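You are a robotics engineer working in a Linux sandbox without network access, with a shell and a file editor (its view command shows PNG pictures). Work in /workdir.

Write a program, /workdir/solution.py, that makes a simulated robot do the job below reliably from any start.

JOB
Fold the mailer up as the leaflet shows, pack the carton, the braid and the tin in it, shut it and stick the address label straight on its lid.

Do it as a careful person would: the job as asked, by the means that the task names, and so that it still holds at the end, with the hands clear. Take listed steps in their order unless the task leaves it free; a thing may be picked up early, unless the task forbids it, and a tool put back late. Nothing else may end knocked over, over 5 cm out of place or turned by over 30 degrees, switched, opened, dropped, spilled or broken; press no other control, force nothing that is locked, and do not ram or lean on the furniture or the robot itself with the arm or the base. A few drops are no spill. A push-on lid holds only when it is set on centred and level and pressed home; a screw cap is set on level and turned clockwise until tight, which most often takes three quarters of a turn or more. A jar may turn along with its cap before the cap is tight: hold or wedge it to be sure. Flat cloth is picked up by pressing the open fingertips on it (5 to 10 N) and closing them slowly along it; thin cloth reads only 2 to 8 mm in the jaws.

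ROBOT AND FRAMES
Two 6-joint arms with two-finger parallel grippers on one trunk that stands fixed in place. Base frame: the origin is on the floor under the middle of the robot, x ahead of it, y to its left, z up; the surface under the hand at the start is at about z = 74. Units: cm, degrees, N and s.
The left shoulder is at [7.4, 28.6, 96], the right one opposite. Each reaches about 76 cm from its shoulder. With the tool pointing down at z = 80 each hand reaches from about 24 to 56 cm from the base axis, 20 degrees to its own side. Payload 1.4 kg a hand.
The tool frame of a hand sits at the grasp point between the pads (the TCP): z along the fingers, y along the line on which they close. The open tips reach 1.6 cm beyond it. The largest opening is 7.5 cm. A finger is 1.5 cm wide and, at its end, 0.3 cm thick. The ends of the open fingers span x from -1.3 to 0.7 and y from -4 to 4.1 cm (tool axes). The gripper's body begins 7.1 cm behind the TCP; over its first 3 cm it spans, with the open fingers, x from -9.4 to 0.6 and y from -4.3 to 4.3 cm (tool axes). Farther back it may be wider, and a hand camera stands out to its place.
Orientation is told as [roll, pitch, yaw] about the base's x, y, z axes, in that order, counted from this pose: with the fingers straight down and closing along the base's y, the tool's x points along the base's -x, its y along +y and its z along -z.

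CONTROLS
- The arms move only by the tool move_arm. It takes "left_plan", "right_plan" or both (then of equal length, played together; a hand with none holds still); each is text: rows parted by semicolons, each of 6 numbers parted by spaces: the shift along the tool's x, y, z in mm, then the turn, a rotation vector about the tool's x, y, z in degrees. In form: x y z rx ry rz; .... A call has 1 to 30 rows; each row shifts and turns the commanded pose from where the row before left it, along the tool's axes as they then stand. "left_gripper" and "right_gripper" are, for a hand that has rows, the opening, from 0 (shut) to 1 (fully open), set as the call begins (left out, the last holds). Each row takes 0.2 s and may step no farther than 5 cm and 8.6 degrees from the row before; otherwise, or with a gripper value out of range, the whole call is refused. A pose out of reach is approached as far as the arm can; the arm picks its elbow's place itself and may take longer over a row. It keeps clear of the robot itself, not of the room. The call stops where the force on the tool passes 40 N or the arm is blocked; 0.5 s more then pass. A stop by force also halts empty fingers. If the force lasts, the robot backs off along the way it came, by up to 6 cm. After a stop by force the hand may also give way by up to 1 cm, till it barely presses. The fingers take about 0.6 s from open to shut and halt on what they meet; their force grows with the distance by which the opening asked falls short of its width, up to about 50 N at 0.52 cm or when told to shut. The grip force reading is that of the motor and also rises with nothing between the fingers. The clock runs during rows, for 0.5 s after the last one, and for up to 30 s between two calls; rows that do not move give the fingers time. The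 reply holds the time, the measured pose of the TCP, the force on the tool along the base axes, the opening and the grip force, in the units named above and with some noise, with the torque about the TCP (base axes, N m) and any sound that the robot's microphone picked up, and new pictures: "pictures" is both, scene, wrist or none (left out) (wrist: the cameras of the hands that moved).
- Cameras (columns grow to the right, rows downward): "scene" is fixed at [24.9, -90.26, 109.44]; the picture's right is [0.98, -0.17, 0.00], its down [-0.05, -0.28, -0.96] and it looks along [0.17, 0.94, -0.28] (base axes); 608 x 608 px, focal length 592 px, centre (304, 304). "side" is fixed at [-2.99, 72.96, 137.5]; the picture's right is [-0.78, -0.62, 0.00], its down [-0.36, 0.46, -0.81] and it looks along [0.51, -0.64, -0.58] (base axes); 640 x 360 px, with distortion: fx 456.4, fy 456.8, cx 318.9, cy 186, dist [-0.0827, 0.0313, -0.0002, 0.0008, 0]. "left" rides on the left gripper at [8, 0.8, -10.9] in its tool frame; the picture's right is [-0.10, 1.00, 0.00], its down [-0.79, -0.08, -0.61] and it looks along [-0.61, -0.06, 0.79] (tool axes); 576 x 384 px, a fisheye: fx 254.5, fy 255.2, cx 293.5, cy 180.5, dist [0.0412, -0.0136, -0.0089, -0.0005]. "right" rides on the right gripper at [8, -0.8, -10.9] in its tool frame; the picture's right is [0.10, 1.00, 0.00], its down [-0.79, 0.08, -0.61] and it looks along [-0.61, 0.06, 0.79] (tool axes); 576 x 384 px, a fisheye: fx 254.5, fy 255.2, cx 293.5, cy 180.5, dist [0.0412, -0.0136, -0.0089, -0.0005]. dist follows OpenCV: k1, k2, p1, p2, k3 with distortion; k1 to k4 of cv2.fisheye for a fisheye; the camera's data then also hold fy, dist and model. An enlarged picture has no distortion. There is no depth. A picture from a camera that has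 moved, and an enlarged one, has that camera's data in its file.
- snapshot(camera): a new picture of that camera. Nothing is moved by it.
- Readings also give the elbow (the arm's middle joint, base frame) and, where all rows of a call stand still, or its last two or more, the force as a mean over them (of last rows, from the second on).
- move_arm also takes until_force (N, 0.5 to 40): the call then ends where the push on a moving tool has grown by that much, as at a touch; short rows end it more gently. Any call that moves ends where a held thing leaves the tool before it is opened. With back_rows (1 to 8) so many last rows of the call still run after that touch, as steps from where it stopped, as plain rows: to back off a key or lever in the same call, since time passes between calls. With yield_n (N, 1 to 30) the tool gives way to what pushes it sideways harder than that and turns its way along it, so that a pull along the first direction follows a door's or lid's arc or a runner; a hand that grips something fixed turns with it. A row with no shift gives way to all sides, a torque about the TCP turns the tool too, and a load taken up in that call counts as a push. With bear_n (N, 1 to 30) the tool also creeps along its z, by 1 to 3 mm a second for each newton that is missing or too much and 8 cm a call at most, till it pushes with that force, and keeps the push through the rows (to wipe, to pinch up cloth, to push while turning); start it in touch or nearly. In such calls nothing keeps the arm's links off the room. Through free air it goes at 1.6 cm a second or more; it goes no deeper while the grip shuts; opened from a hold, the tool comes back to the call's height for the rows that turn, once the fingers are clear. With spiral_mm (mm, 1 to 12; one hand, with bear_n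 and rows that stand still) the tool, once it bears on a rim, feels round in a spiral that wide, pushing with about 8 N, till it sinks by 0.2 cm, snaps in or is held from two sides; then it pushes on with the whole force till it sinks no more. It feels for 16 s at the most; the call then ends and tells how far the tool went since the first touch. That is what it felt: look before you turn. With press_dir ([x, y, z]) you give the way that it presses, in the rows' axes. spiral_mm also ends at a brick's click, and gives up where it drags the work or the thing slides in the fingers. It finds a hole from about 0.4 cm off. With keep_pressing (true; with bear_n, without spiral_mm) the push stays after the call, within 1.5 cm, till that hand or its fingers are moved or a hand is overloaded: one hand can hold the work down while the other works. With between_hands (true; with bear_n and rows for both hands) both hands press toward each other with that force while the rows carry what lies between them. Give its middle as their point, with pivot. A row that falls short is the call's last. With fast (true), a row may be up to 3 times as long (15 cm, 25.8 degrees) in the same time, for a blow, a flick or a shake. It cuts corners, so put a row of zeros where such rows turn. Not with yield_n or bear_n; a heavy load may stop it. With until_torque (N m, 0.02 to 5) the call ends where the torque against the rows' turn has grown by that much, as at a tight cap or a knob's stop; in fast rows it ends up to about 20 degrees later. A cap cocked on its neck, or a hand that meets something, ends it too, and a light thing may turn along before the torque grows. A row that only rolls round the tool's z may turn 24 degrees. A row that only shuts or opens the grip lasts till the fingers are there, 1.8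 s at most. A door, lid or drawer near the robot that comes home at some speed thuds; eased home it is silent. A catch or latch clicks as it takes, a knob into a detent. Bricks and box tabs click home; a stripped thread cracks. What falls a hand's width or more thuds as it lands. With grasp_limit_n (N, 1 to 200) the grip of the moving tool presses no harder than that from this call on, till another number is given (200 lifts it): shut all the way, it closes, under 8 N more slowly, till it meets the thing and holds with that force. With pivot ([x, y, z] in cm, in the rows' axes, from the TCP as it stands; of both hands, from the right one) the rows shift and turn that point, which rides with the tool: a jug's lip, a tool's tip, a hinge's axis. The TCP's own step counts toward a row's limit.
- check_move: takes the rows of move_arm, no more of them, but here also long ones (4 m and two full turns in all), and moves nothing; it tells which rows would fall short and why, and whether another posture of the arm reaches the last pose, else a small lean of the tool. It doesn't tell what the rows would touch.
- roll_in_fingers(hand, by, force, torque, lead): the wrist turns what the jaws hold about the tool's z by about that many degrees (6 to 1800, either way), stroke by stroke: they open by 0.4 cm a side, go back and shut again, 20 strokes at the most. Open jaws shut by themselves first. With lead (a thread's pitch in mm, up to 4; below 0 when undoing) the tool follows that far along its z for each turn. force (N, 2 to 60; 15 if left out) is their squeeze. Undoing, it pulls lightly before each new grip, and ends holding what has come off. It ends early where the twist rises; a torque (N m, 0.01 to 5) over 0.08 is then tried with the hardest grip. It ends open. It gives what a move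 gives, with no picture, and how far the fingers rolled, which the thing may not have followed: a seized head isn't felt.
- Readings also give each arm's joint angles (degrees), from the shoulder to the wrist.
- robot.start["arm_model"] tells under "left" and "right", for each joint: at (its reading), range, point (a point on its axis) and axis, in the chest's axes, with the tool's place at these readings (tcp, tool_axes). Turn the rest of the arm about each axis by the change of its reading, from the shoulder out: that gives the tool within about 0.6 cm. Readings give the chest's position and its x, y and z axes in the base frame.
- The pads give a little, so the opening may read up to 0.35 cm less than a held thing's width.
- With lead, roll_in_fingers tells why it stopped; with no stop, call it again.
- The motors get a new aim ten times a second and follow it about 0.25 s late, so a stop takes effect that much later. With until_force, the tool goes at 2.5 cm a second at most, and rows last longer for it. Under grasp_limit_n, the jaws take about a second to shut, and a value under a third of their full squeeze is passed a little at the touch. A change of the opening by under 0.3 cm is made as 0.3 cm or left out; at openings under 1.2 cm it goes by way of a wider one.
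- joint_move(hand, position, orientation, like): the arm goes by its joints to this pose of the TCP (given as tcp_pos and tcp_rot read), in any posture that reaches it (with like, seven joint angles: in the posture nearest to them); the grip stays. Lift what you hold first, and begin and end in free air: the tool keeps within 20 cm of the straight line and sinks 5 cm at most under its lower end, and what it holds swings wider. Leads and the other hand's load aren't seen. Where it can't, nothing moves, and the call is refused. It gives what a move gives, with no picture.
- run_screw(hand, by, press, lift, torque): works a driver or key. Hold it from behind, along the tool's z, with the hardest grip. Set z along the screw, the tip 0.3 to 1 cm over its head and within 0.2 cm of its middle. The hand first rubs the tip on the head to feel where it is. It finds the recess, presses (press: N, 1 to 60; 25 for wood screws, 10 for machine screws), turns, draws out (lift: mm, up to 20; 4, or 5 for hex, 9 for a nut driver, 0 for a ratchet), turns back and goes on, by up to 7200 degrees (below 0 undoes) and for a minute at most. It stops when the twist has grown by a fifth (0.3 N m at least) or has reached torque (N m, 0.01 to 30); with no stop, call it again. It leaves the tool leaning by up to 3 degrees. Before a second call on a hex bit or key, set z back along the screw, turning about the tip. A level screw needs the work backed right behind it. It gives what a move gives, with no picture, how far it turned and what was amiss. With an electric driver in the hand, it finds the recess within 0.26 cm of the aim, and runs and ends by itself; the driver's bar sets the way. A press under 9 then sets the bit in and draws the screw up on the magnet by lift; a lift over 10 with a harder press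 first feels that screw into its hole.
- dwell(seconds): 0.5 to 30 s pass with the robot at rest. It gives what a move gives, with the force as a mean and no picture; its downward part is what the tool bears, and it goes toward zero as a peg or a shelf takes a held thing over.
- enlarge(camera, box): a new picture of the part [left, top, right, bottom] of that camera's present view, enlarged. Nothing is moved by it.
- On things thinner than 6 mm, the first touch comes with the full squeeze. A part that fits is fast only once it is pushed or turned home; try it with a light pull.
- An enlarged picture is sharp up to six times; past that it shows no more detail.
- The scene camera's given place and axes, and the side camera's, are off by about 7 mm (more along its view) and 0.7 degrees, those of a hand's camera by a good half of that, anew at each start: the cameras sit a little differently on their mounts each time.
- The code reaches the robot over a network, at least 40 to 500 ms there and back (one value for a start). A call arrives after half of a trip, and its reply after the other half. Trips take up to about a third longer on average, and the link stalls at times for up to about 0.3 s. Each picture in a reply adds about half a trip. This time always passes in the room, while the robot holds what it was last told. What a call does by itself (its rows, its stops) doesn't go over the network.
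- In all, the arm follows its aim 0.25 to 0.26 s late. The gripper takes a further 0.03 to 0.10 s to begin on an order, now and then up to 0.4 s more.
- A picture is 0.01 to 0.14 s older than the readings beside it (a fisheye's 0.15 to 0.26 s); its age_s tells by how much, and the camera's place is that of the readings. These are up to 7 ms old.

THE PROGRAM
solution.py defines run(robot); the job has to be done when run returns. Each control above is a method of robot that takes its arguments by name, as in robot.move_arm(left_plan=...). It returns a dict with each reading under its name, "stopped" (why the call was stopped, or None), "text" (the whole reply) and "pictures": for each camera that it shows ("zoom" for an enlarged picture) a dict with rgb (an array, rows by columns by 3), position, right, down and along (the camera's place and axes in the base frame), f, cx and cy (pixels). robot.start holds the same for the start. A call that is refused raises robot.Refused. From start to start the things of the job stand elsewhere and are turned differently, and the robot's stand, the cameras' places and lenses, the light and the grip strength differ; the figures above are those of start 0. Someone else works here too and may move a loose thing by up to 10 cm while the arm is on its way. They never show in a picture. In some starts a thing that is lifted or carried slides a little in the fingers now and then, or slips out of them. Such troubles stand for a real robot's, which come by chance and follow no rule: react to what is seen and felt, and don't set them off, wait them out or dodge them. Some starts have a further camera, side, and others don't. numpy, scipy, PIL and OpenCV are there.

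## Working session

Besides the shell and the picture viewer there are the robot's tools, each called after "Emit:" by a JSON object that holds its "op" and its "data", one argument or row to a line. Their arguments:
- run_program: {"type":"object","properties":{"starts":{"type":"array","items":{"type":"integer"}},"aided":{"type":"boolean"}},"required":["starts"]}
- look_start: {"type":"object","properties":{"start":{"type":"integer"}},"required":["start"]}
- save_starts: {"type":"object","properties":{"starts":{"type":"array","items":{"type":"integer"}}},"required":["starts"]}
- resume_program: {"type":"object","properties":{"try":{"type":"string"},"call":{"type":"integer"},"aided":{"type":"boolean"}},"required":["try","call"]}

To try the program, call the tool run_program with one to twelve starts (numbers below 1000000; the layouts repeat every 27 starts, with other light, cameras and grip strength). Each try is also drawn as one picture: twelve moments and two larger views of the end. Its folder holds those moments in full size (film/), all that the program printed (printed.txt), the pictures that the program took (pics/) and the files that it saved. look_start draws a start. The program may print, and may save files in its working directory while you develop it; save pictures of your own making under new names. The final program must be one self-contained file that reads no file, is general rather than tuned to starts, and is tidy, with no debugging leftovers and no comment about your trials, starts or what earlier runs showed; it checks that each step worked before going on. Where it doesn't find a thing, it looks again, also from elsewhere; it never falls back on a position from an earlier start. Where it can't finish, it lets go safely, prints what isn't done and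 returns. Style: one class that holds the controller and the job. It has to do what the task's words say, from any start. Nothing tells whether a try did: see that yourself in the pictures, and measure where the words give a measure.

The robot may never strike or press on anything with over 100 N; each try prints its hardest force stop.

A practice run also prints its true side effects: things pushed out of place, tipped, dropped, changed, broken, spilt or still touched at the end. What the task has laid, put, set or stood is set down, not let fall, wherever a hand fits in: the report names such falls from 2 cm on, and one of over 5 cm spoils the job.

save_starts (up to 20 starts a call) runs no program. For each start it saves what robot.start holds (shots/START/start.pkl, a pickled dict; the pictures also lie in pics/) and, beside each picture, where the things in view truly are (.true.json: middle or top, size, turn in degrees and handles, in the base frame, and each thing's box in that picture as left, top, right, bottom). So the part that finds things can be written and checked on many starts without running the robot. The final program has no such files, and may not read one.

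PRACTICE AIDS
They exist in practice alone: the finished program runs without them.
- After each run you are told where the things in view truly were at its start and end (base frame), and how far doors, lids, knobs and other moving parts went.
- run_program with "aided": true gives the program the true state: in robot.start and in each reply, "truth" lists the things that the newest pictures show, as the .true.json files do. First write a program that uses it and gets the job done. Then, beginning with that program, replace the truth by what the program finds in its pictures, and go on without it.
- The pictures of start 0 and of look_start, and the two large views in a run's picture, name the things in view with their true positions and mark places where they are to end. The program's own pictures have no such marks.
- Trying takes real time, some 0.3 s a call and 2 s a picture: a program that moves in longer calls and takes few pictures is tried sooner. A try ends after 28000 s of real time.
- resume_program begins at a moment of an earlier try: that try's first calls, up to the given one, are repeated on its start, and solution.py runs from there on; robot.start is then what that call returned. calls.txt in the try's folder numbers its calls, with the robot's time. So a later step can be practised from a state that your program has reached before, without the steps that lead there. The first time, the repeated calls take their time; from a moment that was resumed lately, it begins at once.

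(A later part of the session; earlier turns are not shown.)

```bash
cd /workdir && cat src/1_core.py
```

```text
class Trouble(Exception):
    """A step did not work."""


class MailerJob:
    """Controls the two arms and does the job."""

    def __init__(self, robot):
        self.robot, self.reply = robot, robot.start
        chest = np.array(robot.start['chest position'])
        self.arms = {}
        for hand in HANDS:
            model = robot.start['arm_model'][hand]
            self.arms[hand] = {
                'at': np.array(model['at'])[JOINTS], 'range': np.array(model['range'])[JOINTS],
                'points': np.array(model['point'])[JOINTS] + chest, 'axes': unit(np.array(model['axis'])[JOINTS]),
                'tcp': np.array(model['tcp']) + chest,
                'tool': Rotation.from_matrix(np.array(model['tool_axes']).T).as_matrix()}
        self.errors = {hand: USUAL_ERRORS.copy() for hand in HANDS}
        self.command = {hand: self.reading(hand) for hand in HANDS}
        self.aim = {hand: self.where(hand) for hand in HANDS}
        self.sightings, self.mounts, self.browns = [], [], {}
        self.place = np.array([0, 0, -90.])
        self.angles = {}
        self.clicks = 0
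        self.pinned = self.holding = self.carrying = None

    # ------------------------------------------------------------ arms

    def forward(self, hand, joints):
        """The tool's pose, and the joints' axes and places, at these joint angles."""
        arm, turn, shift, axes, points = self.arms[hand], np.eye(3), np.zeros(3), [], []
        for axis, point, angle in zip(arm['axes'], arm['points'], joints - arm['at']):
            axes.append(turn @ axis)
            points.append(turn @ point + shift)
            turn = turn @ spin(axis * angle)
            shift = points[-1] - turn @ point
        return turn @ arm['tcp'] + shift, turn @ arm['tool'], np.array(axes), np.array(points)

    def inverse(self, hand, tcp, tool, joints=None, margin=1):
        """Joint angles for a pose, and by how much they miss it."""
        arm = self.arms[hand]
        joints = np.array([0, 20, 80, 80, 90, 0.]) if joints is None else joints
        for _ in range(60):
            now, now_tool, axes, points = self.forward(hand, joints)
            miss = np.r_[tcp - now, 20 * np.radians(spin_of(tool @ now_tool.T))]
            if np.linalg.norm(miss) < .005:
                break
            slope = np.r_[np.cross(axes, now - points).T, 20 * axes.T]
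            step = np.degrees(np.linalg.solve(slope.T @ slope + .5 * np.eye(6), slope.T @ miss))
            step *= min(1, 20 / np.abs(step).max())
            joints = np.clip(joints + step, arm['range'][:, 0] + margin, arm['range'][:, 1] - margin)
        return joints, np.linalg.norm(miss)

    def weight_on(self, hand, joints):
        """The torques (N m) that the arm's own weight puts on its joints."""
        tcp, tool, axes, points = self.forward(hand, joints)
        masses = np.array([0, 1.2, 1, .4, .4, .7])
        centres = np.array([points[0], points[1:3].mean(0), points[2:4].mean(0), points[4], points[4],
                            tcp - 12 * tool[:, 2]])
        return np.array([axes[i] @ np.cross(masses[i:] @ (centres[i:] - points[i]), -.098 * Z) for i in range(6)])

    @staticmethod
    def deflection(errors, torques):
        """How far the joints truly stand from their readings under these torques."""
        return errors[:6] + np.r_[0, errors[12:], 0] * torques

    def reading(self, hand):
        turn = Rotation.from_euler('xyz', self.reply[f'{hand}_tcp_rot'], degrees=True).as_matrix()
        return np.array(self.reply[f'{hand}_tcp_pos']), turn * [-1, 1, -1]

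    def joints(self, hand):
        return self.inverse(hand, *self.reading(hand), np.array(self.reply[f'{hand}_joint angles'])[JOINTS], 0)[0]

    def where(self, hand):
        """The tool's true pose in the base frame."""
        joints = self.joints(hand)
        joints = joints + self.deflection(self.errors[hand], self.weight_on(hand, joints))
        return self.forward(hand, joints)[:2] + (np.zeros(6),)

    def to_base(self, target, place=None):
        origin, axes = frame_of(self.place if place is None else place)
        return origin + axes @ target[0], axes @ target[1], (target[2].reshape(2, 3) @ axes.T).ravel()

    def to_mailer(self, target):
        origin, axes = frame_of(self.place)
        return axes.T @ (target[0] - origin), axes.T @ target[1], (target[2].reshape(2, 3) @ axes).ravel()

    def reaches(self, hand, targets, place=None):
        """Whether the arm reaches these poses with its joints well inside their ranges."""
        joints = None
        for target in targets:
            joints, miss = self.inverse(hand, *self.to_base(target, place)[:2], joints, 6)
            if miss > .1:
                return False
        return True

    def least_pitch(self, hand, targets_at, pitches, place=None):
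        """The first of the pitches at which the arm reaches all of targets_at(pitch)."""
        for pitch in pitches:
            if self.reaches(hand, targets_at(pitch), place):
                return pitch
        raise Trouble(f'the {hand} hand cannot reach its work')

    def command_for(self, hand, target, joints):
        """The pose to ask for so that the soft arm gets to the target and pushes as it says."""
        tcp, tool, wrench = target
        joints, miss = self.inverse(hand, tcp, tool, joints)
        if miss > .5:
            raise Trouble(f'a pose is out of the {hand} hand\'s reach')
        _, _, axes, points = self.forward(hand, joints)
        push = (np.cross(axes, tcp - points) @ wrench[:3] + axes @ wrench[3:]) / 100
        sag = self.deflection(self.errors[hand], self.weight_on(hand, joints) - push)
        return self.forward(hand, joints - sag + np.degrees(push / STIFFNESS))[:2], joints

    def drive(self, ways, grip=None, step=3.0, hold=0, **options):
        """Moves the hands through poses of the base frame, in rows no longer than step."""
        rows = {hand: [] for hand in ways}
        last = {hand: self.aim[hand] for hand in ways}
        for k in range(max(map(len, ways.values()))):
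            goal = {hand: way[min(k, len(way) - 1)] for hand, way in ways.items()}
            change = {hand: (goal[hand][0] - a[0], spin_of(a[1].T @ goal[hand][1]), goal[hand][2] - a[2])
                      for hand, a in last.items()}
            count = max(int(np.ceil(max(np.linalg.norm(shift) / step, np.linalg.norm(turn) / min(7.5, 4 * step),
                                        np.linalg.norm(push[:3]) / 3, .5) - 1e-6))
                        for shift, turn, push in change.values())
            for hand, (shift, turn, push) in change.items():
                a = last[hand]
                rows[hand] += [(a[0] + shift * t, a[1] @ spin(turn * t), a[2] + push * t)
                               for t in np.arange(1, count + 1) / count]
            last = goal
        for hand in ways:
            rows[hand] += rows[hand][-1:] * hold
        grips = {f'{hand}_gripper': gap / OPENING for hand, gap in (grip or {}).items()}
        while any(rows.values()):
            self.listen(self.robot.move_arm(**{f'{hand}_plan': self.plan(hand, way[:30]) for hand, way in rows.items()},
                                            **grips, **options))
            stop, done = self.reply['stopped'] or 'out of reach' * ('short' in self.reply['text']), 30
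            if stop:
                count = max(map(len, rows.values()))
                rows = {hand: rows.get(hand, [self.aim[hand]] * count) for hand in HANDS}
                for hand in HANDS if self.reply['stopped'] else ways:
                    self.command[hand], self.aim[hand] = self.reading(hand), self.where(hand)
                if 'left the tool' not in stop:
                    raise Trouble(f'a move was cut short: {stop}')
                if self.carrying:
                    raise Trouble(f'the {self.carrying} slipped out of the fingers')
                done = min(int(re.search(r'\d+', stop)[0]), count - 3)
            rows = {hand: way[max(0, done):] for hand, way in rows.items()}

    def plan(self, hand, rows):
        """The text that takes one hand through these poses."""
        joints, steps = self.joints(hand), []
        for row in rows:
            (tcp, tool), joints = self.command_for(hand, row, joints)
            before, axes = self.command[hand]
            shift, turn = (tcp - before) @ axes, spin_of(axes.T @ tool)
            share = 1 / max(1, np.linalg.norm(shift) / 4.9, np.linalg.norm(turn) / 8.5)
            steps.append(' '.join(f'{x * share:.3f}' for x in [*shift * 10, *turn]))
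            self.command[hand], self.aim[hand] = (before + axes @ shift * share, axes @ spin(turn * share)), row
        return ';'.join(steps)

    def listen(self, reply):
        self.reply = reply
        self.clicks += str(reply.get('heard', '')).count('click')

    def move(self, ways, grip=None, **options):
        """Moves the hands through poses of the mailer's frame."""
        self.drive({hand: [self.to_base(target) for target in way] for hand, way in ways.items()}, grip, **options)

    def go(self, hand, *way, grip=None, **options):
        self.move({hand: way}, None if grip is None else {hand: grip}, **options)

    def pin(self, hand, u, v, tilt=25, pitches=(0, 8, 16, 24, 32), force=15, above=9):
        """Holds the card down on the table with one hand's shut fingertips."""
        def at(pitch, up=0, push=(0, 0, 0)):
            return pose((u, v, CARD + up), across(hand, tilt, pitch), tip_for(pitch), push)

        pitch = self.least_pitch(hand, lambda p: [at(p), at(p, 9)], pitches)
        self.go(hand, at(pitch, above), at(pitch, 1), grip=0)
        self.go(hand, at(pitch, -.1), at(pitch, -.1, -force * Z), step=.4)
        self.pinned = hand, np.array([u, v, CARD - .1]), across(hand, tilt, pitch), tip_for(pitch), -force * Z

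    def unpin(self, up=9):
        hand, point, axes, part, _ = self.pinned
        self.go(hand, pose(point + .2 * Z, axes, part), pose(point + up * Z, axes, part))
        self.pinned = None

    def work(self, hand, *way, grip=None, **options):
        """Moves one hand while the pinning hand takes up its sideways push."""
        holder, point, axes, part, push = self.pinned
        bracing = [pose(point, axes, part, push - target[2][:3] * [.7, .7, 0]) for target in way]
        self.move({hand: way, holder: bracing}, None if grip is None else {hand: grip}, **options)

    def settle(self, *hands):
        """In free air, draws the remembered command toward the reading, so that no offset builds up."""
        for hand in hands:
            (tcp, tool), (now, now_tool) = self.command[hand], self.reading(hand)
            self.command[hand] = tcp + .3 * (now - tcp), tool @ spin(.3 * spin_of(tool.T @ now_tool))

    # ------------------------------------------------------------ cameras

    def raw_view(self, hand):
        picture, joints = self.robot.snapshot(camera=hand)['pictures'][hand], self.joints(hand)
        return dict(make_view(picture), hand=hand, tool=self.reading(hand), joints=joints,
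                    torques=self.weight_on(hand, joints), gap=self.reply[f'{hand}_finger_gap'])

    def corrected(self, view, errors=None):
        """The view with its camera where it truly was."""
        errors = self.errors[view['hand']] if errors is None else errors
        tcp, tool = self.forward(view['hand'], view['joints'] + self.deflection(errors, view['torques']))[:2]
        read, read_tool = view['tool']
        return dict(view, tool=(tcp, tool), position=tcp + tool @ ((view['position'] - read) @ read_tool + errors[6:9]),
                    axes=view['axes'] @ read_tool @ spin(errors[9:12]).T @ tool.T)

    def view(self, hand):
        return dict(self.corrected(self.raw_view(hand)), browns=self.browns[hand])

    def locate(self, views, creases=(), reaches=(12, 8, 4, 3), fixed=False):
        """Fits the mailer's place and the named creases to its outline; gives the share of it that fits."""
        def state(x):
            return self.place + x[:3], {**self.angles, **{name: self.angles.get(name, 0) + change
                                                          for name, change in zip(creases, x[3:])}}

        def model(x):
            points = np.concatenate(list(mailer_rims(*state(x)).values()))
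            return [(view, points + Z * CARD / 2) for view in views]

        def wanted(x):
            return np.concatenate([against_table(view, mailer_rims(*state(x))) for view in views])

        spread = ([.02, .02, .1] if fixed else [1, 1, 3]) + [10] * len(creases)
        x, _, seen = fit_edges(model, [view['brown'] for view in views], spread, reaches, .05, wanted)
        visible = wanted(x) & np.concatenate([clear(view, points) for view, points in model(x)])
        self.place, self.angles = state(x)
        return (seen & visible).sum() / max(visible.sum(), 30)

    def calibrate(self, sightings):
        """Fits the arms' errors and the blank's places to groups of pictures of the flat blank."""
        def misfit(x):
            errors = dict(zip(HANDS, x[:32].reshape(2, 16)))
            parts = [(errors[hand] - USUAL_ERRORS) / ERROR_SPREAD for hand in HANDS]
            parts += [weight @ (errors[hand][6:12] - mount) for hand, mount, weight in self.mounts]
            for group, place in zip(sightings, x[32:].reshape(-1, 3)):
                origin, axes = frame_of(place)
                for raw, position, camera, weight in group['views']:
                    view = self.corrected(raw, errors[raw['hand']])
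                    parts.append(weight @ np.r_[(view['position'] - origin) @ axes - position,
                                                spin_of((view['axes'] @ axes).T @ camera)])
            return np.concatenate(parts)

        first = np.concatenate([self.errors[hand] for hand in HANDS] + [group['place'] for group in sightings])
        fit = least_squares(misfit, first, max_nfev=6)
        newest = fit.fun[-6 * len(sightings[-1]['views']):]
        return fit.x, np.sqrt(np.mean(newest ** 2))

    def survey(self, stations):
        """Looks at the flat blank from several stations, which calibrates the arms and finds the blank."""
        for _ in range(3):
            group, views = {'views': []}, []
            for station in stations:
                self.drive({hand: [station[hand]] for hand in HANDS}, {hand: OPENING for hand in HANDS}, step=4)
                self.settle(*HANDS)
                for hand in HANDS:
                    raw = self.raw_view(hand)
                    mount, known, share = mount_from_fingers(raw)
                    if share > .7:
                        spread = np.linalg.inv(known) + np.diag([.06] * 3 + [.1] * 3) ** 2
                        self.mounts.append((hand, mount, np.linalg.cholesky(np.linalg.inv(spread)).T))
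                    view = self.corrected(raw)
                    place = blank_seen_at(view)
                    view, known, count, share = camera_from_blank(view, place)
                    if count < 80 or share < .75:
                        continue
                    origin, axes = frame_of(place)
                    both = np.kron(np.eye(2), axes)
                    spread = 2 * both.T @ np.linalg.inv(known) @ both + np.diag([.07] * 3 + [.12] * 3) ** 2
                    numbers = {key: raw[key] for key in ('hand', 'tool', 'joints', 'torques', 'position', 'axes')}
                    group['views'].append((numbers, (view['position'] - origin) @ axes, view['axes'] @ axes,
                                           np.linalg.cholesky(np.linalg.inv(spread)).T))
                    group['place'] = place
                    views.append(raw)
                    inside = cv2.erode(cover(view, mailer_rims(place, {})), np.ones((7, 7))) > own_hand(raw)
                    red, green, blue = table_colour(view, place)
                    self.browns[hand] = (red - blue) / (red + green + blue + 60), np.median(view['brown'][inside])
            if {view['hand'] for view in views} != set(HANDS):
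                continue
            x, misfit = self.calibrate(self.sightings + [group])
            if misfit < 2.5:
                self.errors, self.place = dict(zip(HANDS, x[:32].reshape(2, 16))), x[-3:]
                self.sightings.append(dict(group, place=self.place))
                self.aim = {hand: self.where(hand) for hand in HANDS}
                return [self.corrected(view) for view in views]
        raise Trouble('the flat mailer was not found')
```

```bash
cd /workdir && cat src/3_fold.py
```

```text
    # ------------------------------------------------------------ folding the box

    def measure(self, hands, name, candidates):
        """Looks at one crease and gives its angle."""
        views = [self.view(hand) for hand in hands]
        self.angles[name] = likeliest(views, self.place, self.angles, name, candidates)
        self.locate(views, [name])
        return self.angles[name]

    def astray(self, hand):
        """How far the hand is from where it was sent."""
        return np.linalg.norm(self.where(hand)[0] - self.aim[hand][0])

    def bite(self, hand, at, edge, gap, top=40, force=12):
        """Catches a flat flap's edge with a finger pad and bends it up far enough to stay off the table."""
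        self.go(hand, at(0, edge + .45, 8, up=9), grip=gap)
        for _ in range(3):
            self.go(hand, at(0, edge + .45, 8, up=1.2))
            self.go(hand, at(0, edge + .45, 8), at(0, edge + .45, 8, down=12), step=.3)
            self.work(hand, at(0, edge, 8, inward=force, down=9), step=.3, hold=1)
            self.work(hand, at(0, edge, 8, inward=force, down=1),
                      *[at(a, edge, 8, inward=force, onward=3) for a in range(10, top + 1, 10)])
            caught = self.astray(hand) < 2.2
            self.work(hand, at(top, edge, 8, inward=3, onward=3), at(top - 4, edge + 1.2, 8), at(15, edge + 1.2, 15))
            if caught:
                break

    def crease_back_ear(self, hand):
        """Folds a back ear right over, so that it springs back to stand upright."""
        g, v, edge, gap, name = SIDE[hand], 7.5, 4.65, 4.5, f'{hand} back ear'

        def path(pitch):
            return arc((g * EAR, v, 0), g * U, across(hand, 0, pitch), gap, tip_for(pitch)[0])

        at = path(self.least_pitch(hand, lambda p: [path(p)(0, edge, 8), path(p)(0, edge, 8, up=9), path(p)(90, edge, 28)],
                                   range(5, 41, 5)))
        for _ in range(5):
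            self.pin(OTHER[hand], -g * 2.5, v)
            if self.angles.get(name, 0) < 12:
                self.bite(hand, at, edge, gap)
            else:
                self.go(hand, at(15, edge + 1.2, 20, up=8), at(15, edge + 1.2, 20), grip=gap)
            self.go(hand, at(3, edge + .7, 28), at(6, edge - .4, 28), *[at(a, edge - .8, 28) for a in (20, 35, 50)],
                    *[at(a, edge - 1.1, 28 + (a - 65) / 12, up=.15) for a in range(65, 166, 20)],
                    at(180, edge - 1.1, 37, down=3, up=.6), step=1, hold=2)
            self.peek(hand)
            self.go(hand, *[at(a, edge - .5, 30, up=.3) for a in (150, 120, 90, 65)], at(65, edge + 4, 20), step=2)
            self.unpin()
            if self.measure(HANDS, name, range(0, 131, 5)) > 65:
                return
        raise Trouble(f'the {name} would not fold')

    def park(self, hand, axes, u=18, v=-3, z=14, grip=None):
        self.go(hand, pose((SIDE[hand] * u, v, z), axes), grip=grip)

    def stand_front_wall(self):
        """Folds the front wall well over toward the base, so that it springs back to stand nearly upright."""
        edge, gap = LID - WALL, 4.5
        first, at = (arc((u, -WALL, 0), -V, along('right', 30), gap, .7) for u in (3, 6))
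        self.park('right', across('right', 10))
        self.park('right', along('right'), v=-9)
        for _ in range(4):
            self.pin('left', 1.5, 0, 30, force=13)
            self.bite('right', first, edge, gap, 30, 15)
            self.unpin(3)
            self.pin('left', -4, 2.5, 15, force=13, above=3)
            self.work('right', at(10, edge + 1.2, 20), at(2, edge + .7, 20), at(2, edge - .4, 20),
                      *[at(a, edge - .9, 20, onward=4) for a in (12, 20, 35, 50, 70, 85, 100)],
                      *[at(a, edge - 1.2, 20 + (a - 100) / 4, onward=push) for a, push in ((115, 4), (130, 6), (145, 10))],
                      step=1, hold=1)
            self.robot.dwell(seconds=20)
            self.peek('right')
            self.work('right', *[at(a, edge - 1, 20 + max(0, a - 100) / 4) for a in range(130, 54, -15)],
                      at(55, edge + 2.5, 10, up=4), step=2)
            self.unpin()
            if self.measure(HANDS, 'front', range(0, 91, 5)) > 60:
                self.park('left', across('left', 15))
                self.park('left', along('left', 22), 14, -8)
                return
        raise Trouble('the front wall would not fold')

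    def on_front_wall(self, hand, u, z, push=(0, 0, 0)):
        """The pose in which the jaws straddle the front wall and hold it nearly upright."""
        turn = spin(U * 3)
        return pose(turn @ (SIDE[hand] * u, 0, z) - WALL * V, turn @ along(hand, 40), (-.6, 0, TIP), push)

    def crease_front_ear(self, hand):
        """While one hand holds the front wall, the other sweeps its ear inward and pinches it flat."""
        g, holder, gap, radius, turn = SIDE[hand], OTHER[hand], 4.8, 3.3, spin(U * 3)

        def at(angle, up=0):
            return pose(turn @ (g * (EAR + radius * cos(angle)), radius * sin(angle), 3) + (0, -WALL, up),
                        turn @ along(hand, np.interp(angle, (-35, 60), (22, 40))), (-.6, -g * gap / 2, TIP))

        hold, pinch = self.on_front_wall(holder, 3, 4.5), self.on_front_wall(hand, 5.8, 3)
        self.move({holder: [self.on_front_wall(holder, 3, 11)], hand: [lifted(at(-35, 8), -2 * V)]}, {holder: 4, hand: gap})
        self.go(holder, hold)
        self.go(holder, hold, grip=0, hold=4, grasp_limit_n=40)
        self.move({holder: [self.on_front_wall(holder, 3, 4.5, -7 * Z)], hand: [lifted(at(-35), -2 * V)]}, step=1.5)
        self.go(hand, *[at(a) for a in range(-30, 136, 15)], step=1)
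        self.go(hand, pinch, grip=0, hold=4, step=.5, grasp_limit_n=25)
        self.robot.dwell(seconds=1.5)
        self.go(hand, pinch, *[at(a) for a in range(135, 59, -15)], at(60, 8), grip=gap, step=1.5)
        self.go(holder, hold)
        self.go(holder, hold, hold, hold, self.on_front_wall(holder, 3, 11), grip=3)
        self.angles[f'{hand} front ear'] = 94
        self.locate([self.view(hand) for hand in HANDS], ['front', f'{hand} front ear'])

    def on_back_ear(self, hand, angle, pitch, down=0, back=0):
        """The pose in which the jaws straddle a back ear while the back wall stands at this angle."""
        axes = across(hand, 0, pitch)
        return pose(spin(U * angle) @ (SIDE[hand] * EAR, 4.6, 2.8) + (0, WALL, CARD / 2) - back * axes[:, 2], axes,
                    (0, 0, 0), -down * Z)

    def raise_back_wall(self):
        """Turns the back wall upright by its ears, hand over hand; the left hand then keeps it there."""
        self.move({hand: [pose((SIDE[hand] * 14, -4, 16), along(hand)), pose((SIDE[hand] * 13, 0, 15), across(hand, 0, 10))]
                   for hand in HANDS})
        angle, before = 0, None
        for hand, until in (('left', 36), ('right', 72), ('left', 89)):
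            first = self.least_pitch(hand, lambda p: [self.on_back_ear(hand, angle, p, back=b) for b in (0, 6)],
                                     range(45 - until + angle, 46, 3))
            self.go(hand, *[self.on_back_ear(hand, angle, first, back=b) for b in (7, 3)], grip=3)
            self.go(hand, self.on_back_ear(hand, angle, first), step=1)
            self.go(hand, self.on_back_ear(hand, angle, first), grip=0, hold=4, grasp_limit_n=200)
            if before:
                self.go(OTHER[hand], before(), before(), before(), before(back=7), grip=3)
            self.go(hand, *[self.on_back_ear(hand, a, first + a - angle, 3) for a in np.linspace(angle, until, 5)], step=1)
            self.peek(hand)
            before = lambda back=0, state=(hand, until, first + until - angle): self.on_back_ear(*state, back=back)
            angle = until
        self.holding = 'left', before()
        self.hold(9)
        self.peek('left')
        self.zoom()

    def held(self, down, roll=0, inward=0):
        """The holding hand's pose when it presses the box down or rolls it up on its own side."""
        hand, (tcp, axes, _) = self.holding
        edge, turn = SIDE[hand] * OUTER * U, spin(V * SIDE[hand] * roll)
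        return edge + turn @ (tcp - edge), turn @ axes, np.r_[-SIDE[hand] * inward, 0, -down, 0, 0, 0]

    def hold(self, down, roll=0):
        self.go(self.holding[0], self.held(down, roll), step=1)

    def let_go(self, hand, gap=3, back=9, *onward):
        """Opens the jaws where they are and draws them back along the fingers."""
        tcp, axes, _ = self.to_mailer(self.aim[hand])
        here = tcp, axes, np.zeros(6)
        self.go(hand, here)
        self.go(hand, here, here, here, lifted(here, -back * axes[:, 2]), *onward, grip=gap, step=2.5)

    def on_side(self, hand, u, z, tilt=0, gap=0):
        """The pose with the inner fingertip at a point, leaning back far enough to clear the lid."""
        return pose((SIDE[hand] * u, 0, z), across(hand, tilt, 29), (0, SIDE[hand] * gap / 2, TIP))

    def roll_side(self, hand):
        """Lifts a side strip, rolls it over the ears and presses it down until its tab clicks."""
        g, holder, gap = SIDE[hand], OTHER[hand], 5.4

        def at(*place):
            return self.on_side(hand, *place)

        def round_(z, angle, radius, *rest):
            return at(OUTER + radius * cos(angle), z + radius * sin(angle), *rest)

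        self.move({hand: [at(20, 13, 25), at(26, 8, 40)], holder: [self.held(3), self.held(2, 8)]}, {hand: 0})
        self.go(hand, at(26, 2.6, 45), at(22.4, 2.6, 45), step=1.5)
        self.move({hand: [round_(0, 14, 13, 45)], holder: [self.held(3), self.held(12)]}, step=1)
        self.go(hand, *[round_(0, a, 13, 45) for a in (22, 33, 45)], step=1.5)
        self.peek(hand)
        self.go(hand, round_(0, 50, 12.8, 40, gap), grip=gap, step=1)
        self.go(hand, round_(0, 65, 12.5, 38, gap), round_(0, 80, 11.5, 35, gap), round_(0, 87, 10.5, 35, gap), step=1.5)
        self.move({hand: [round_(HEIGHT, *place, gap) for place in ((100, 3.1, 35), (120, 3.3, 32), (140, 3.7, 27),
                                                                    (160, 4.2, 20), (180, 4.7, 13))],
                   holder: [self.held(12, 0, push) for push in (3, 5, 4, 2, 0)]}, step=1)
        self.peek(hand)
        self.go(hand, at(4.5, 5.5, 5, gap), at(4.3, 3, 0, gap), at(4.3, 1.6, 0, gap), step=1)
        self.peek(hand)

    def gap(self, hand):
        return self.reply[f'{hand}_finger_gap']

    def lock_side(self, hand):
        g, holder = SIDE[hand], OTHER[hand]
        self.go(hand, self.on_side(hand, 6.7, 1.4, 0, 2.8), grip=2.8, hold=1, step=.7)
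        self.peek(hand)
        self.go(hand, self.on_side(hand, 8.8, 1.4), grip=0, hold=5, grasp_limit_n=30)
        for _ in range(3):
            self.peek(hand)
            if self.gap(hand) < 1.15:
                break
            self.go(hand, self.on_side(hand, 8.6, 1.6, 7), self.on_side(hand, 8.8, 1.5), step=.5, hold=2)
        else:
            raise Trouble(f'the {hand} side wall would not close')
        u = self.to_mailer(self.where(hand))[0][0]
        self.let_go(hand)
        self.peek(hand)
        if hand == 'right':
            self.go(holder, self.on_back_ear(holder, 95, 47, 12), step=1)
            self.peek(hand)
            nudge = [pose((6, -WALL - v, z), along(hand, 20, 0)) for v, z in ((2.5, 11), (2.5, 5.5), (0, 5.5))]
            self.go(hand, *nudge[:2], grip=0)
            self.go(hand, nudge[2], step=.7, hold=1)
            self.peek(hand)
            self.go(hand, nudge[1], nudge[0])
            self.peek(hand)
        top = [pose((u, -1, HEIGHT + .15 + up), along(hand, 12, 8), push=-down * Z)
               for up, down in ((4, 0), (.8, 0), (0, 0), (0, 12))]
        self.go(hand, *top[:2], grip=0)
        self.go(hand, *top[2:], step=.4, hold=2)
        self.peek(hand)
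        assert self.clicks == 1 + (hand == 'left')
        self.go(hand, top[2], top[0], pose((g * 13, -4, 15), across(hand, 0, 15)))
        self.let_go(holder, 3, 9, pose((-g * 13, -4, 15), across(holder, 0, 15)))
        self.angles.update({'back': 88, 'front': 88, **{f'{hand} {name}': 90 for name in ('outer', 'top', 'inner')}})
        self.locate([self.view(hand) for hand in HANDS], ['lid'], (20, 12, 8, 4, 3))

    def take_by_side(self, hand):
        """Pinches a finished side wall."""
        grip = self.on_side(hand, 9, 3)
        self.go(hand, lifted(grip, -8 * grip[1][:, 2]), grip=4)
        self.go(hand, grip, step=1.5)
        self.go(hand, grip, grip=0, hold=4, grasp_limit_n=40)
        self.holding = hand, grip

    def shift_box(self, goal):
        """Slides the box over the table with the hand that holds it."""
        self.drive({self.holding[0]: [self.to_base(self.held(0), place) for place in np.linspace(self.place, goal, 5)]}, step=1.5)
        self.place = np.array(goal, float)
```

```bash
cd /workdir && cat src/2_drag.py && cat devh.py && cat b.sh lg.sh lr.sh zs.sh && cat mock.py | head -150
```

```text
    # ------------------------------------------------------------ placing the blank

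    def look_around(self):
        """Brings the hands over the table and takes the first pictures."""
        def station(x, y, z, axes):
            return {hand: self.to_base(pose((SIDE[hand] * y, x, z), axes(hand)), (0, 0, -90)) for hand in HANDS}

        stations = [station(30, 13, 25, across),
                    station(36, 20, 20, lambda hand: along(hand, 0, 10)),
                    station(33, 24, 21, lambda hand: across(hand, 0, -8))]
        ways = {}
        for hand in HANDS:
            now, goal = self.joints(hand), self.inverse(hand, *stations[0][hand][:2])[0]
            ways[hand] = [self.forward(hand, now + (goal - now) * t)[:2] + (np.zeros(6),) for t in (.25, .5, .75)]
        self.drive(ways, step=4)
        for _ in range(2):
            things = slate_things(self.survey(stations), self.place)
            sides = [[thing for thing in things if g * (thing[:, 1].mean() - self.place[1]) > 15] for g in (-1, 1)]
            if all(sides):
                self.tray, self.feeder = (min(side, key=lambda thing: np.linalg.norm(thing.mean(0) - self.place[:2]))
                                          for side in sides)
                return
            stations = [station(32, 16, 27, across), station(38, 30, 24, lambda hand: across(hand, 0, -8))]
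        raise Trouble('the tray and the label feeder were not both found')

    def crowding(self, places, extra=()):
        """By how much the flat blank, at each of these places, comes too near the tray and the feeder."""
        outline = np.r_[np.concatenate(list(mailer_rims((0, 0, 0), {}).values()))[::4, 0, :2] @ [1, 1j], extra]
        spots = (places[..., :2] @ [1, 1j])[..., None] + np.exp(1j * np.radians(places[..., 2:])) * outline
        rows, columns = np.clip(spots.real * 4, 0, 399).astype(int), np.clip(spots.imag * 4 + 300, 0, 599).astype(int)
        total = 0
        for thing, room in ((self.tray, 1), (self.feeder, 2)):
            inside = cv2.fillPoly(np.zeros((400, 600), np.uint8), [np.int32(thing[:, ::-1] * 4 + [300, 0])], 1)
            distance = (ndimage.distance_transform_edt(1 - inside) - ndimage.distance_transform_edt(inside)) / 4
            total = total + np.maximum(0, room - distance[rows, columns].min(-1)) ** 1.5
        return total

    def working_place(self):
        """A free place for the blank, square to the robot and as central as the table allows."""
        x = np.clip(37, self.place[0] - 12, self.place[0] + 4)
        places = np.stack(np.meshgrid(x + np.arange(-1.5, 3, .5), np.arange(-16, 16.1, .5), np.arange(-100, -79, 2.5)), -1)
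        elbow_room = [u + 1j * v for u in (-23, 19) for v in range(-10, 17, 2)]
        cost = 12 * self.crowding(places, elbow_room) + np.abs(places - [x, 0, -90]) @ [3, 1, .7]
        return places.reshape(-1, 3)[cost.argmin()]

    def sliding_path(self, goal):
        """Places through which the blank gets to the goal without sweeping anything aside."""
        detours = np.stack(np.meshgrid(np.arange(-8, 7, 2), np.arange(-8, 9, 2), [-.35, 0, .35]), -1).reshape(-1, 3)
        vias = (self.place + goal) / 2 + detours * [1, 1, goal[2] - self.place[2]]
        paths = np.concatenate([np.linspace(self.place, vias, 7, axis=1), np.linspace(vias, goal, 7, axis=1)[:, 1:]], 1)
        cost = 10 * self.crowding(paths).sum(1) + np.abs(detours) @ [1, 1, 6] + 5 * np.maximum(0, 33 - vias[:, 0])
        return paths[cost.argmin(), ::3]

    def press_points(self, path):
        """Two points of the blank, one for each hand, that stay in easy reach all along the path."""
        card = np.zeros((200, 200), np.uint8)
        for panel in PANELS.values():
            cv2.fillPoly(card, [np.int32(np.array(panel[3])[:, ::-1] * 3 + 100)], 1)
        card, best = cv2.erode(card, np.ones((9, 9))), (np.inf, None)
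        for u, v, slant in np.ndindex(7, 6, 7):
            line = spin(Z * (10 * slant - 30 - 90 - (path[0, 2] + path[-1, 2]) / 2))[:, 0]
            points = {hand: np.array([2 * u - 6, 2 * v - 6, CARD]) + SIDE[hand] * 9.5 * line for hand in HANDS}
            if all(card[tuple(np.int32(point[:2] * 3 + 100))] for point in points.values()):
                cost = .1 * np.hypot(2 * u - 6, 2 * v - 9) + .3 * abs(slant - 3)
                for hand, point in points.items():
                    spots = np.array([origin + axes @ point for origin, axes in map(frame_of, path)])
                    far = np.linalg.norm(spots[:, :2] - self.arms[hand]['points'][0, :2], axis=1).max()
                    cost += max(0, far - 46) ** 1.5 / 2 + 2 * max(0, 30 - spots[:, 0].min())
                best = min(best, (cost, points), key=lambda choice: choice[0])
        return best[1]

    def slide(self, path):
        """Drags the flat blank along a path with a fingertip of each hand."""
        square, ways = (0, 0, -90), {}
        for hand, point in self.press_points(path).items():
            spots = [spin(Z * 90) @ (origin + axes @ point - TABLE * Z) for origin, axes in map(frame_of, path)]

            def at(k, up=0, push=(0, 0, 0), hand=hand, spots=spots):
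                pitch = self.least_pitch(hand, lambda p: [pose(spots[k] + z * Z, across(hand, 12, p)) for z in (0, 6)],
                                         range(0, 46, 5), square)
                return self.to_base(pose(spots[k] + up * Z, across(hand, 12, pitch), tip_for(pitch), push), square)

            pulls = [7 * step / max(.4, np.linalg.norm(step)) - 8 * Z for step in np.diff(spots, axis=0)]
            last = len(spots) - 1
            ways[hand] = ([at(0, 7), at(0, 1)], [at(0, -.2), at(0, -.1, -8 * Z), at(0, -.1, pulls[0])],
                          [at(k + 1, -.1, pull) for k, pull in enumerate(pulls)],
                          [at(last, -.1, -8 * Z), at(last, .3), at(last, 1), at(last, 8)])
        for k, (step, hold) in enumerate(((3, 0), (.4, 0), (1, 1), (3, 0))):
            self.drive({hand: ways[hand][k] for hand in HANDS}, {hand: 0 for hand in HANDS}, step, hold)

    def station(self, u, v, z, axes):
        return {hand: self.to_base(pose((SIDE[hand] * u, v, z), axes(hand))) for hand in HANDS}

    def square_up(self):
        """Brings the blank to its working place and calibrates the arms there."""
        goal = self.working_place()
        for _ in range(4):
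            if (np.abs(goal - self.place) < [.8, .8, 2]).all():
                break
            self.slide(self.sliding_path(goal))
            self.place = goal
            self.survey([self.station(11, -6, 17, lambda hand: across(hand, 5, -5))])
        else:
            raise Trouble('the blank would not slide to its working place')
        self.survey([self.station(15, -4, 11, lambda hand: along(hand, 0, 15)),
                     self.station(9, -6, 12, lambda hand: along(hand, 25, -5)),
                     self.station(12, -1, 10, lambda hand: across(hand, 35, 0)),
                     self.station(10, 2, 12, lambda hand: across(hand, 10, 25))])


# ======== dev harness
import pickle, glob, time, traceback
np.set_printoptions(precision=2, suppress=True, linewidth=200)
class Spy:
    def __init__(s, robot): s.r = robot; s.calls = 0; s.start = robot.start; s.Refused = robot.Refused; s.f = open('log.txt', 'w'); s.truth = {}
    def log(s, *a): print(*a, file=s.f, flush=True)
    def __getattr__(s, k):
        def call(**kw):
            r = getattr(s.r, k)(**kw); s.calls += 1; s.last = r
            if k in ('snapshot', 'enlarge') and r.get('truth'):
                T = {t['name']: t for t in r['truth']}; s.truth.update(T)
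                s.log('   T', s.calls, ' '.join(''.join(w[0] for w in k[7:].replace('wing', 'Wing').split()) + '=%.0f' % t['now'] for k, t in sorted(T.items()) if abs(t.get('now', 0)) > .5), [T['mailer'][k] for k in ('centre', 'yaw', 'tilt')] if 'mailer' in T else '')
            return r
        return call
class Dev(MailerJob):
    def log(self, *a): self.robot.log(*a)
    def drive(self, ways, *a, **k):
        try: super().drive(ways, *a, **k)
        finally:
            for h in ways:
                p, R, _ = self.to_mailer(self.where(h)); pa, Ra, _ = self.to_mailer(ways[h][-1]); r = self.reply
                self.log(self.robot.calls, h[0], 't', r['t'], 'aim', pa + 1.6 * Ra[:, 2], 'err', p - pa, 'rot', np.round(spin_of(R @ Ra.T), 1), 'F', np.round(np.array(r[h + '_force']) @ frame_of(self.place)[1]), 'g', r[h + '_finger_gap'], (r['stopped'] or '')[:60], r.get('heard', ''),
                         *[l[:4] + l[50:130] for l in r['text'].split('\n') if 'short' in l])
    def calibrate(self, s):
        x, m = super().calibrate(s); self.log('== cal', len(s[-1]['views']), round(m, 2), x[:16], x[16:32], x[32:]); return x, m
    def view(self, hand):
        v = super().view(hand); self.keep(v); return v
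    def keep(self, v):
        self.robot.kept = self.robot.__dict__.get('kept', []) + [dict({k: x for k, x in v.items() if k not in ('light', 'brown', 'rgb')}, rgb=self.robot.last['pictures'][v['hand']]['rgb'], place=self.place.copy(), angles=dict(self.angles), truth=self.robot.last.get('truth'), call=self.robot.calls)]
    def locate(self, views, creases=(), *a, **k):
        sh = super().locate(views, creases, *a, **k); self.log('== loc %.2f' % sh, self.place, {n: round(float(self.angles[n])) for n in creases}); return sh
    def working_place(self):
        g = super().working_place(); self.log('== goal', g, self.crowding(g[None])); return g
    def zoom(self, pt=(0, 0, 5), half=16, cam='scene'):
        c = self.scene; o, B = frame_of(self.place); q = np.array([c['right'], c['down'], c['along']]) @ (o + B @ pt - c['position'])
        x, y = q[:2] / q[2] * c['f'] + [c['cx'], c['cy']]; w = half * c['f'] / q[2]; x = np.clip(x, w, 608 - w); y = np.clip(y, w, 608 - w)
        self.robot.enlarge(camera=cam, box=[int(x - w), int(y - w), int(x + w), int(y + w)])
    def peek(self, hand='left'): self.robot.snapshot(camera=hand)
def stages(robot, names):
    t0 = time.time(); spy = Spy(robot); k0 = 0
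    if robot.start['t'] > .5:
        files = sorted(glob.glob('/workdir/runs/*/ck_*.pkl'))[::-1]
        key = '_%.1f_%.0f.pkl' % (robot.start['t'], 0)
        cand = [(abs(float(f.split('_')[-2]) - robot.start['t']), i, f) for i, f in enumerate(files)]
        for _, _, f in sorted(cand):
            d = pickle.load(open(f, 'rb'))
            if np.allclose(d['pos'], robot.start['left_tcp_pos'] + robot.start['right_tcp_pos'], atol=.3): break
        job = Dev.__new__(Dev); job.__dict__.update(MailerJob(spy).__dict__ if 'arm_model' in robot.start else {'carrying': None}); job.__dict__.update(d['state']); job.robot, job.reply = spy, robot.start; spy.calls, k0 = d['calls'], d['k']
    else:
        job = Dev(spy); job.scene = {k: v for k, v in robot.start['pictures']['scene'].items() if k != 'rgb'}
    try:
        for k, name in enumerate(names):
            if k < k0: continue
            spy.log('==', name, 'from call', spy.calls, 'real %.0f' % (time.time() - t0))
            exec(name if '(' in name else 'job.' + name + '()', dict(globals(), job=job))
            job.reply = spy.dwell(seconds=.5)
            state = {k: v for k, v in job.__dict__.items() if k not in ('robot', 'reply')}
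            pickle.dump(dict(pos=job.reply['left_tcp_pos'] + job.reply['right_tcp_pos'], state=state, calls=spy.calls, k=k + 1), open('ck_%d_%.1f_0.pkl' % (k, job.reply['t']), 'wb'))
    except Exception as e:
        spy.log('ERR', repr(e), *[f'{f.name}:{f.lineno}' for f in traceback.extract_tb(e.__traceback__)[2:]]); job.zoom(half=22)
    spy.log('== end at call', spy.calls, 'real %.0f' % (time.time() - t0)); pickle.dump(spy.__dict__.get('kept', []), open('kept.pkl', 'wb'))
#!/bin/bash
# ./b.sh "stage; stage(args)"  -> dev solution.py
cd /workdir; cat src/[0-8]_*.py devh.py > solution.py
python3 - "$1" >> solution.py <<'P'
import sys
print('def run(robot): stages(robot,%r)'%[('job.'+s.strip() if '(' in s else s.strip()) for s in sys.argv[1].split(';')])
P
python3 -c "import solution"
#!/bin/bash
# ./lg.sh [pattern] [n last runs]: log (T lines, stage marks, and matching lines)
for d in $(ls -d /workdir/runs/* | tail -${2:-1}); do [ ${2:-1} -gt 1 ] && echo "#### $d"
cat $d/log.txt | sed -e 's/  */ /g; s/\[ /[/g; s/ \]/]/g; s/\. / /g; s/\.\]/]/g' -e 's/ t [0-9.]* / /' -e 's/ rot \[[^]]*\]//' | awk -v p="${1:-NONE}" '/^ T/{if(!nt){t=$0; sub(/^ T [0-9]* /,"",t); if(t!=lt){if(prev!="")print prev; print}; lt=t}; prev=""; next} /^==|ERR|stop|short|click/||$0~p{print; prev=""; next} {prev=$0}' nt=$NT | cut -c1-260; done
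#!/bin/bash
# ./lr.sh from to : raw log lines of these calls
d=$(ls -d /workdir/runs/* | tail -1)
awk -v a=$1 -v b=$2 '{n=($1=="T")?$2:$1} n+0>=a && n+0<=b' $d/log.txt | sed -e 's/  */ /g; s/\[ /[/g; s/ \]/]/g; s/\. / /g; s/\.\]/]/g' -e 's/ t [0-9.]* / /' | grep -E "${3:-.}" | cut -c1-190
#!/bin/bash
# montage of the last n zoom pictures
python3 show.py ${2:-3} ${3:-.6} $(ls $(ls -d runs/* | tail -1)/pics/*.png | grep -v /000_ | grep -n zoom | cut -d: -f1 | awk '{print $1-1}' | tail -${1:-6})
"""kinematic mock: catches python errors and unreachable poses"""
from dv import truth
import pickle,sys
exec(open('solution.py').read())
class Mock:
    Refused=RuntimeError
    def __init__(s,st): s.start=st; s.r={k:v for k,v in st.items() if k not in('pictures','arm_model')}; s.t=0; s.trace=[]
    def move_arm(s,**k):
        for h in HANDS:
            if h+'_gripper' in k: assert 0<=k[h+'_gripper']<=1; s.r[h+'_finger_gap']=k[h+'_gripper']*7.5
        P={}
        for h in HANDS:
            p=np.array(s.r[h+'_tcp_pos']); R=Rotation.from_euler('xyz',s.r[h+'_tcp_rot'],degrees=True).as_matrix()*[-1,1,-1]; P[h]=[(p,R)]
            if h+'_plan' not in k: continue
            rows=np.array([r.split() for r in k[h+'_plan'].split(';')],float); n=len(rows); q=np.array(s.r[h+'_joint angles'])[JOINTS]
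            assert n<=30 and np.linalg.norm(rows[:,:3],axis=1).max()<=50 and np.linalg.norm(rows[:,3:],axis=1).max()<=8.6,rows
            for r in rows: p=p+R@r[:3]/10; R=R@spin(r[3:]); P[h].append((p,R)); q=s.job.inverse(h,p,R,q)[0]
            s.r[h+'_tcp_pos']=list(p); s.r[h+'_tcp_rot']=list(Rotation.from_matrix(R*[-1,1,-1]).as_euler('xyz',degrees=True)); s.r[h+'_joint angles']=list(np.insert(q,2,0))
        s.t+=.2*n+.5; s.r['t']=round(s.t,1); s.r['text']=''; s.trace.append((P,{h:s.r[h+'_finger_gap'] for h in HANDS})); return dict(s.r)
    def dwell(s,**k): return dict(s.r)
def rect(c,sz,yaw): return np.array([np.array(c)[:2]+(spin(Z*yaw)@[a*sz[0]/2,b*sz[1]/2,0])[:2] for a,b in ((1,1),(1,-1),(-1,-1),(-1,1))])
class MJ(MailerJob):
    def peek(s,*a): pass
    def zoom(s,*a,**k): pass
    def log(s,*a): pass
    def view(s,h): return None
    def survey(s,stations):
        for st in stations: s.drive({h:[st[h]] for h in HANDS},{h:7.5 for h in HANDS},step=4)
    def measure(s,hands,name,c,*a,**k): s.angles[name]=90; return 90
    def locate(s,*a,**k): return 1
def make(n):
    st=pickle.load(open(f'shots/{n}/start.pkl','rb')); r=Mock(st); j=MJ(r); r.job=j; T=truth(n); m=T['mailer']; l=T['address label']; tr=T.get('order tray')
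    if tr is None:
        cs=np.array([T[k]['centre'] for k in ('carton','braid','tin') if k in T]); d=cs[0]-cs[-1]; tr=dict(centre=cs.mean(0),yaw=np.degrees(np.arctan2(d[1],d[0]))+90)
    j.tray=rect(tr['centre'],(15,27),tr['yaw']); j.feeder=rect(l['centre']+spin(Z*l['yaw'])@[0,4.05,0],(12,11.8),l['yaw']); j.place=np.array([*m['centre'][:2],m['yaw']]); j.T=T
    for h in HANDS:
        p,R,_=j.to_base(pose((SIDE[h]*20,33,21),across(h)),(0,0,-90)); r.r[h+'_tcp_pos']=list(p); r.r[h+'_tcp_rot']=[0,0,0]; r.r[h+'_joint angles']=list(np.insert(j.inverse(h,p,R)[0],2,0))
    j.reply=dict(r.r); j.command={h:j.reading(h) for h in HANDS}; j.aim={h:j.where(h) for h in HANDS}; return j

from scipy.spatial import cKDTree
def seg(a,b,st=.5): a,b=np.array(a,float),np.array(b,float); return np.linspace(a,b,int(np.linalg.norm(b-a)/st)+2)
def finger():
    Pn=[]
    for z in np.r_[np.arange(1.55,-6.3,-.5),-6.3]:
        x0=np.interp(-z,[-1.55,2.6,4.2,5.2],[-.6,-4.3,-6.5,-9.4]); t=np.interp(-z,[-1.55,1.2,5.3],[.2,.65,2.3]); t2=.2+(t-.2)*.4
        Pn+=[seg([.7,0,z],[x0,0,z]),seg([.7,0,z],[.7,t,z]),seg([.7,t,z],[max(x0,-2),t,z]),seg([max(x0,-2),t,z],[x0,t2,z])]
    return np.vstack(Pn)
FING=finger()
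def boxpts(lo,hi,st=.8):
    g=np.stack(np.meshgrid(*[np.linspace(a,b,int((b-a)/st)+2) for a,b in zip(lo,hi)]),-1).reshape(-1,3)
    return g[(np.isclose(g,lo)|np.isclose(g,hi)).any(1)]
def cyl(a,b,r,st=1.):
    a,b=np.array(a,float),np.array(b,float); d=unit(b-a); u=unit(np.cross(d,[.3,.5,.81])); v=np.cross(d,u); t=np.linspace(0,6.283,int(6.283*r/st)+4)
    ring=np.cos(t)[:,None]*u+np.sin(t)[:,None]*v
    return np.vstack([(seg(a,b,st)[:,None]+r*ring).reshape(-1,3)]+[e+r*.5*ring for e in (a,b)])
PLATE=boxpts([-9.4,-4.3,-8.7],[.7,4.3,-6.3]); BODY=cyl([-4.4,0,-8.7],[-4.4,0,-19],2.9)
CAM={h:np.r_[boxpts([7,-.8*SIDE[h]-1.3,-13.5],[10,-.8*SIDE[h]+1.3,-10.4]),cyl([-2,0,-12],[8,-.8*SIDE[h],-12],.5)] for h in HANDS}
def parts(j,h,p,R,gap,q0=None):
    q,e=j.inverse(h,p,R,q0); _,_,A,Pt=j.forward(h,q); f=lambda X:p+X@R.T; w=p+R@[-4.4,0,-16.6]; r=j.arms[h]['range']
    return dict(f1=f(FING+[0,gap/2,0]),f2=f(FING*[1,-1,1]-[0,gap/2,0]),plate=f(PLATE),body=f(BODY),cam=f(CAM[h]),motor=cyl(w,w+unit(Pt[4]-w)*8.5,2.9),wrist=cyl(w+unit(Pt[4]-w)*4,Pt[3],2.8),fore=cyl(Pt[3],Pt[2],3.5,2)),q,(np.minimum(q-r[:,0],r[:,1]-q) if e<.2 else np.r_[-e,np.ones(5)*99])
def boxd(X,c,yaw,half): return np.linalg.norm(np.maximum(0,np.abs((X-c)@spin(Z*yaw))-half),axis=1).min()
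def pdist(X,k,T):
    R,t=T[k]; Y=(X-t)@R; poly=np.array(PANELS[k][3],float); a=poly; b=np.roll(poly,-1,0); d=b-a; L=(d*d).sum(1)+1e-9
    w=Y[:,None,:2]-a; s=np.clip((w*d).sum(2)/L,0,1); e=np.linalg.norm(w-s[...,None]*d,axis=2).min(1)
    cr=d[:,0]*w[...,1]-d[:,1]*w[...,0]; ins=(cr>=-1e-9).all(1)|(cr<=1e-9).all(1)
    return np.where(ins,np.abs(Y[:,2])-.15,np.hypot(e,np.maximum(0,np.abs(Y[:,2])-.15)))
def room(j,H):
    l=j.T['address label']; B=spin(Z*l['yaw']); out=[]
    (c,sz,a)=cv2.minAreaRect(np.float32(j.tray))
    for h,(P,q,m) in H.items():
        out.append(('joint',m.min()/3,f'{h[0]}{m.argmin()}'))
        for n,X in P.items():
            out+=[('feeder',min(boxd(X,l['centre']+B@[0,4.05,-3.75],l['yaw'],[6,5.9,3.75]),boxd(X,l['centre'],l['yaw'],[3,4.25,0])),h[0]+n),('tray',boxd(X,[*c,75],a,[sz[0]/2,sz[1]/2,1]),h[0]+n),('beam',boxd(X,[0,0,85.75],0,[14.5,60,2.75])-1,h[0]+n)]
            if n not in('f1','f2'): out.append(('table',X[:,2].min()-74,h[0]+n))
    if len(H)==2:
        A,Bb=[np.vstack(list(H[h][0].values())) for h in HANDS]; d,i=cKDTree(A).query(Bb,distance_upper_bound=4); k=d.argmin()
        nm=lambda h,i:list(H[h][0])[np.searchsorted(np.cumsum([len(x) for x in H[h][0].values()]),i,'right')]
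        if d[k]<4: out.append(('hands',d[k]-1,nm('left',i[k])+'-'+nm('right',k)))
    return out
def audit(j,lim=1.5,every=3):
    """worst clearances of the moves since the last audit"""
    worst={}; qs={h:None for h in HANDS}
    for ci,(P,gap) in enumerate(j.robot.trace):
        n=max(map(len,P.values()))
        for k in sorted(set(list(range(1,n,every))+[n-1])):
            H={h:parts(j,h,*P[h][min(k,len(P[h])-1)],gap[h],qs[h]) for h in HANDS}; qs={h:H[h][1] for h in HANDS}
            for w,d,n_ in room(j,H):
                if d<worst.get(w,(lim,))[0]: worst[w]=(d,n_,ci)
    j.robot.trace=[]; return ' '.join(f'{w}:{d:.1f}({n}@{c})' for w,(d,n,c) in worst.items())
def check(j,A,poses,lim=.6,skip=()):
    """poses: hand -> (p,R,w,gap) in the mailer frame"""
    T=panel_frames(A); o,B=frame_of(j.place); H={h:parts(j,h,*j.to_base(ps[:3])[:2],ps[3]) for h,ps in poses.items()}
    out=[f'{w}:{d:.1f}({n})' for w,d,n in room(j,H) if d<1.5]
    for h in H:
        for n,X in H[h][0].items():
            for k in PANELS:
                d=pdist((X-o)@B,k,T).min()
                if d<lim and k not in skip: out.append(f'{h[0]}.{n}-{k} {d:.1f}')
    return ', '.join(out)
def draw(j,A,poses,s=7):
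    T=panel_frames(A); ims=[]; o_,B=frame_of(j.place)
    X={h:(np.vstack(list(parts(j,h,*j.to_base(ps[:3])[:2],ps[3])[0].values()))-o_)@B for h,ps in poses.items()}
    for M,o in (([[1,0,0],[0,0,-1]],(200,300)),([[0,1,0],[0,0,-1]],(200,300)),([[1,0,0],[0,-1,0]],(200,190))):
        im=np.full((330,400,3),255,np.uint8); pr=lambda Y:np.int32(Y@np.array(M).T*s+o)
        for h,Y in X.items():
            q=pr(Y); q=q[(q[:,0]>=0)&(q[:,0]<400)&(q[:,1]>=0)&(q[:,1]<330)]; im[q[:,1],q[:,0]]=(200,0,0) if h=='left' else (0,130,0)
        for k in PANELS: R,t=T[k]; cv2.polylines(im,[pr(np.c_[PANELS[k][3],np.zeros(len(PANELS[k][3]))]@R.T+t)],True,(0,90,220))
        ims.append(im)
    cv2.imwrite('/workdir/v/m.png',np.hstack(ims))
def dry(args):
    n,names=args; j=make(n); o=f'{n}'
    for name in names:
        quiet=name.startswith('-'); name=name.lstrip('-')
        try: exec('j.'+name+('' if '(' in name else '()'))
        except Trouble as e: o+=f' [{name}] '+str(e)+' '+' '.join(f'{f.name}:{f.lineno}' for f in traceback.extract_tb(e.__traceback__)[2:]); break
        if name=='square_up': o+=f' {j.place}'
        if quiet: j.robot.trace=[]
        else: a=audit(j); o+=f' [{name[:22]}] '+a if a else ''
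    return o+f' t={j.robot.t:.0f}'
if __name__=='__main__':
    from multiprocessing import Pool
    ns=eval(sys.argv[2]) if len(sys.argv)>2 else range(27)
    for o in Pool(2).map(dry,[(n,[x.strip() for x in sys.argv[1].split(';')]) for n in ns]): print(o)
```

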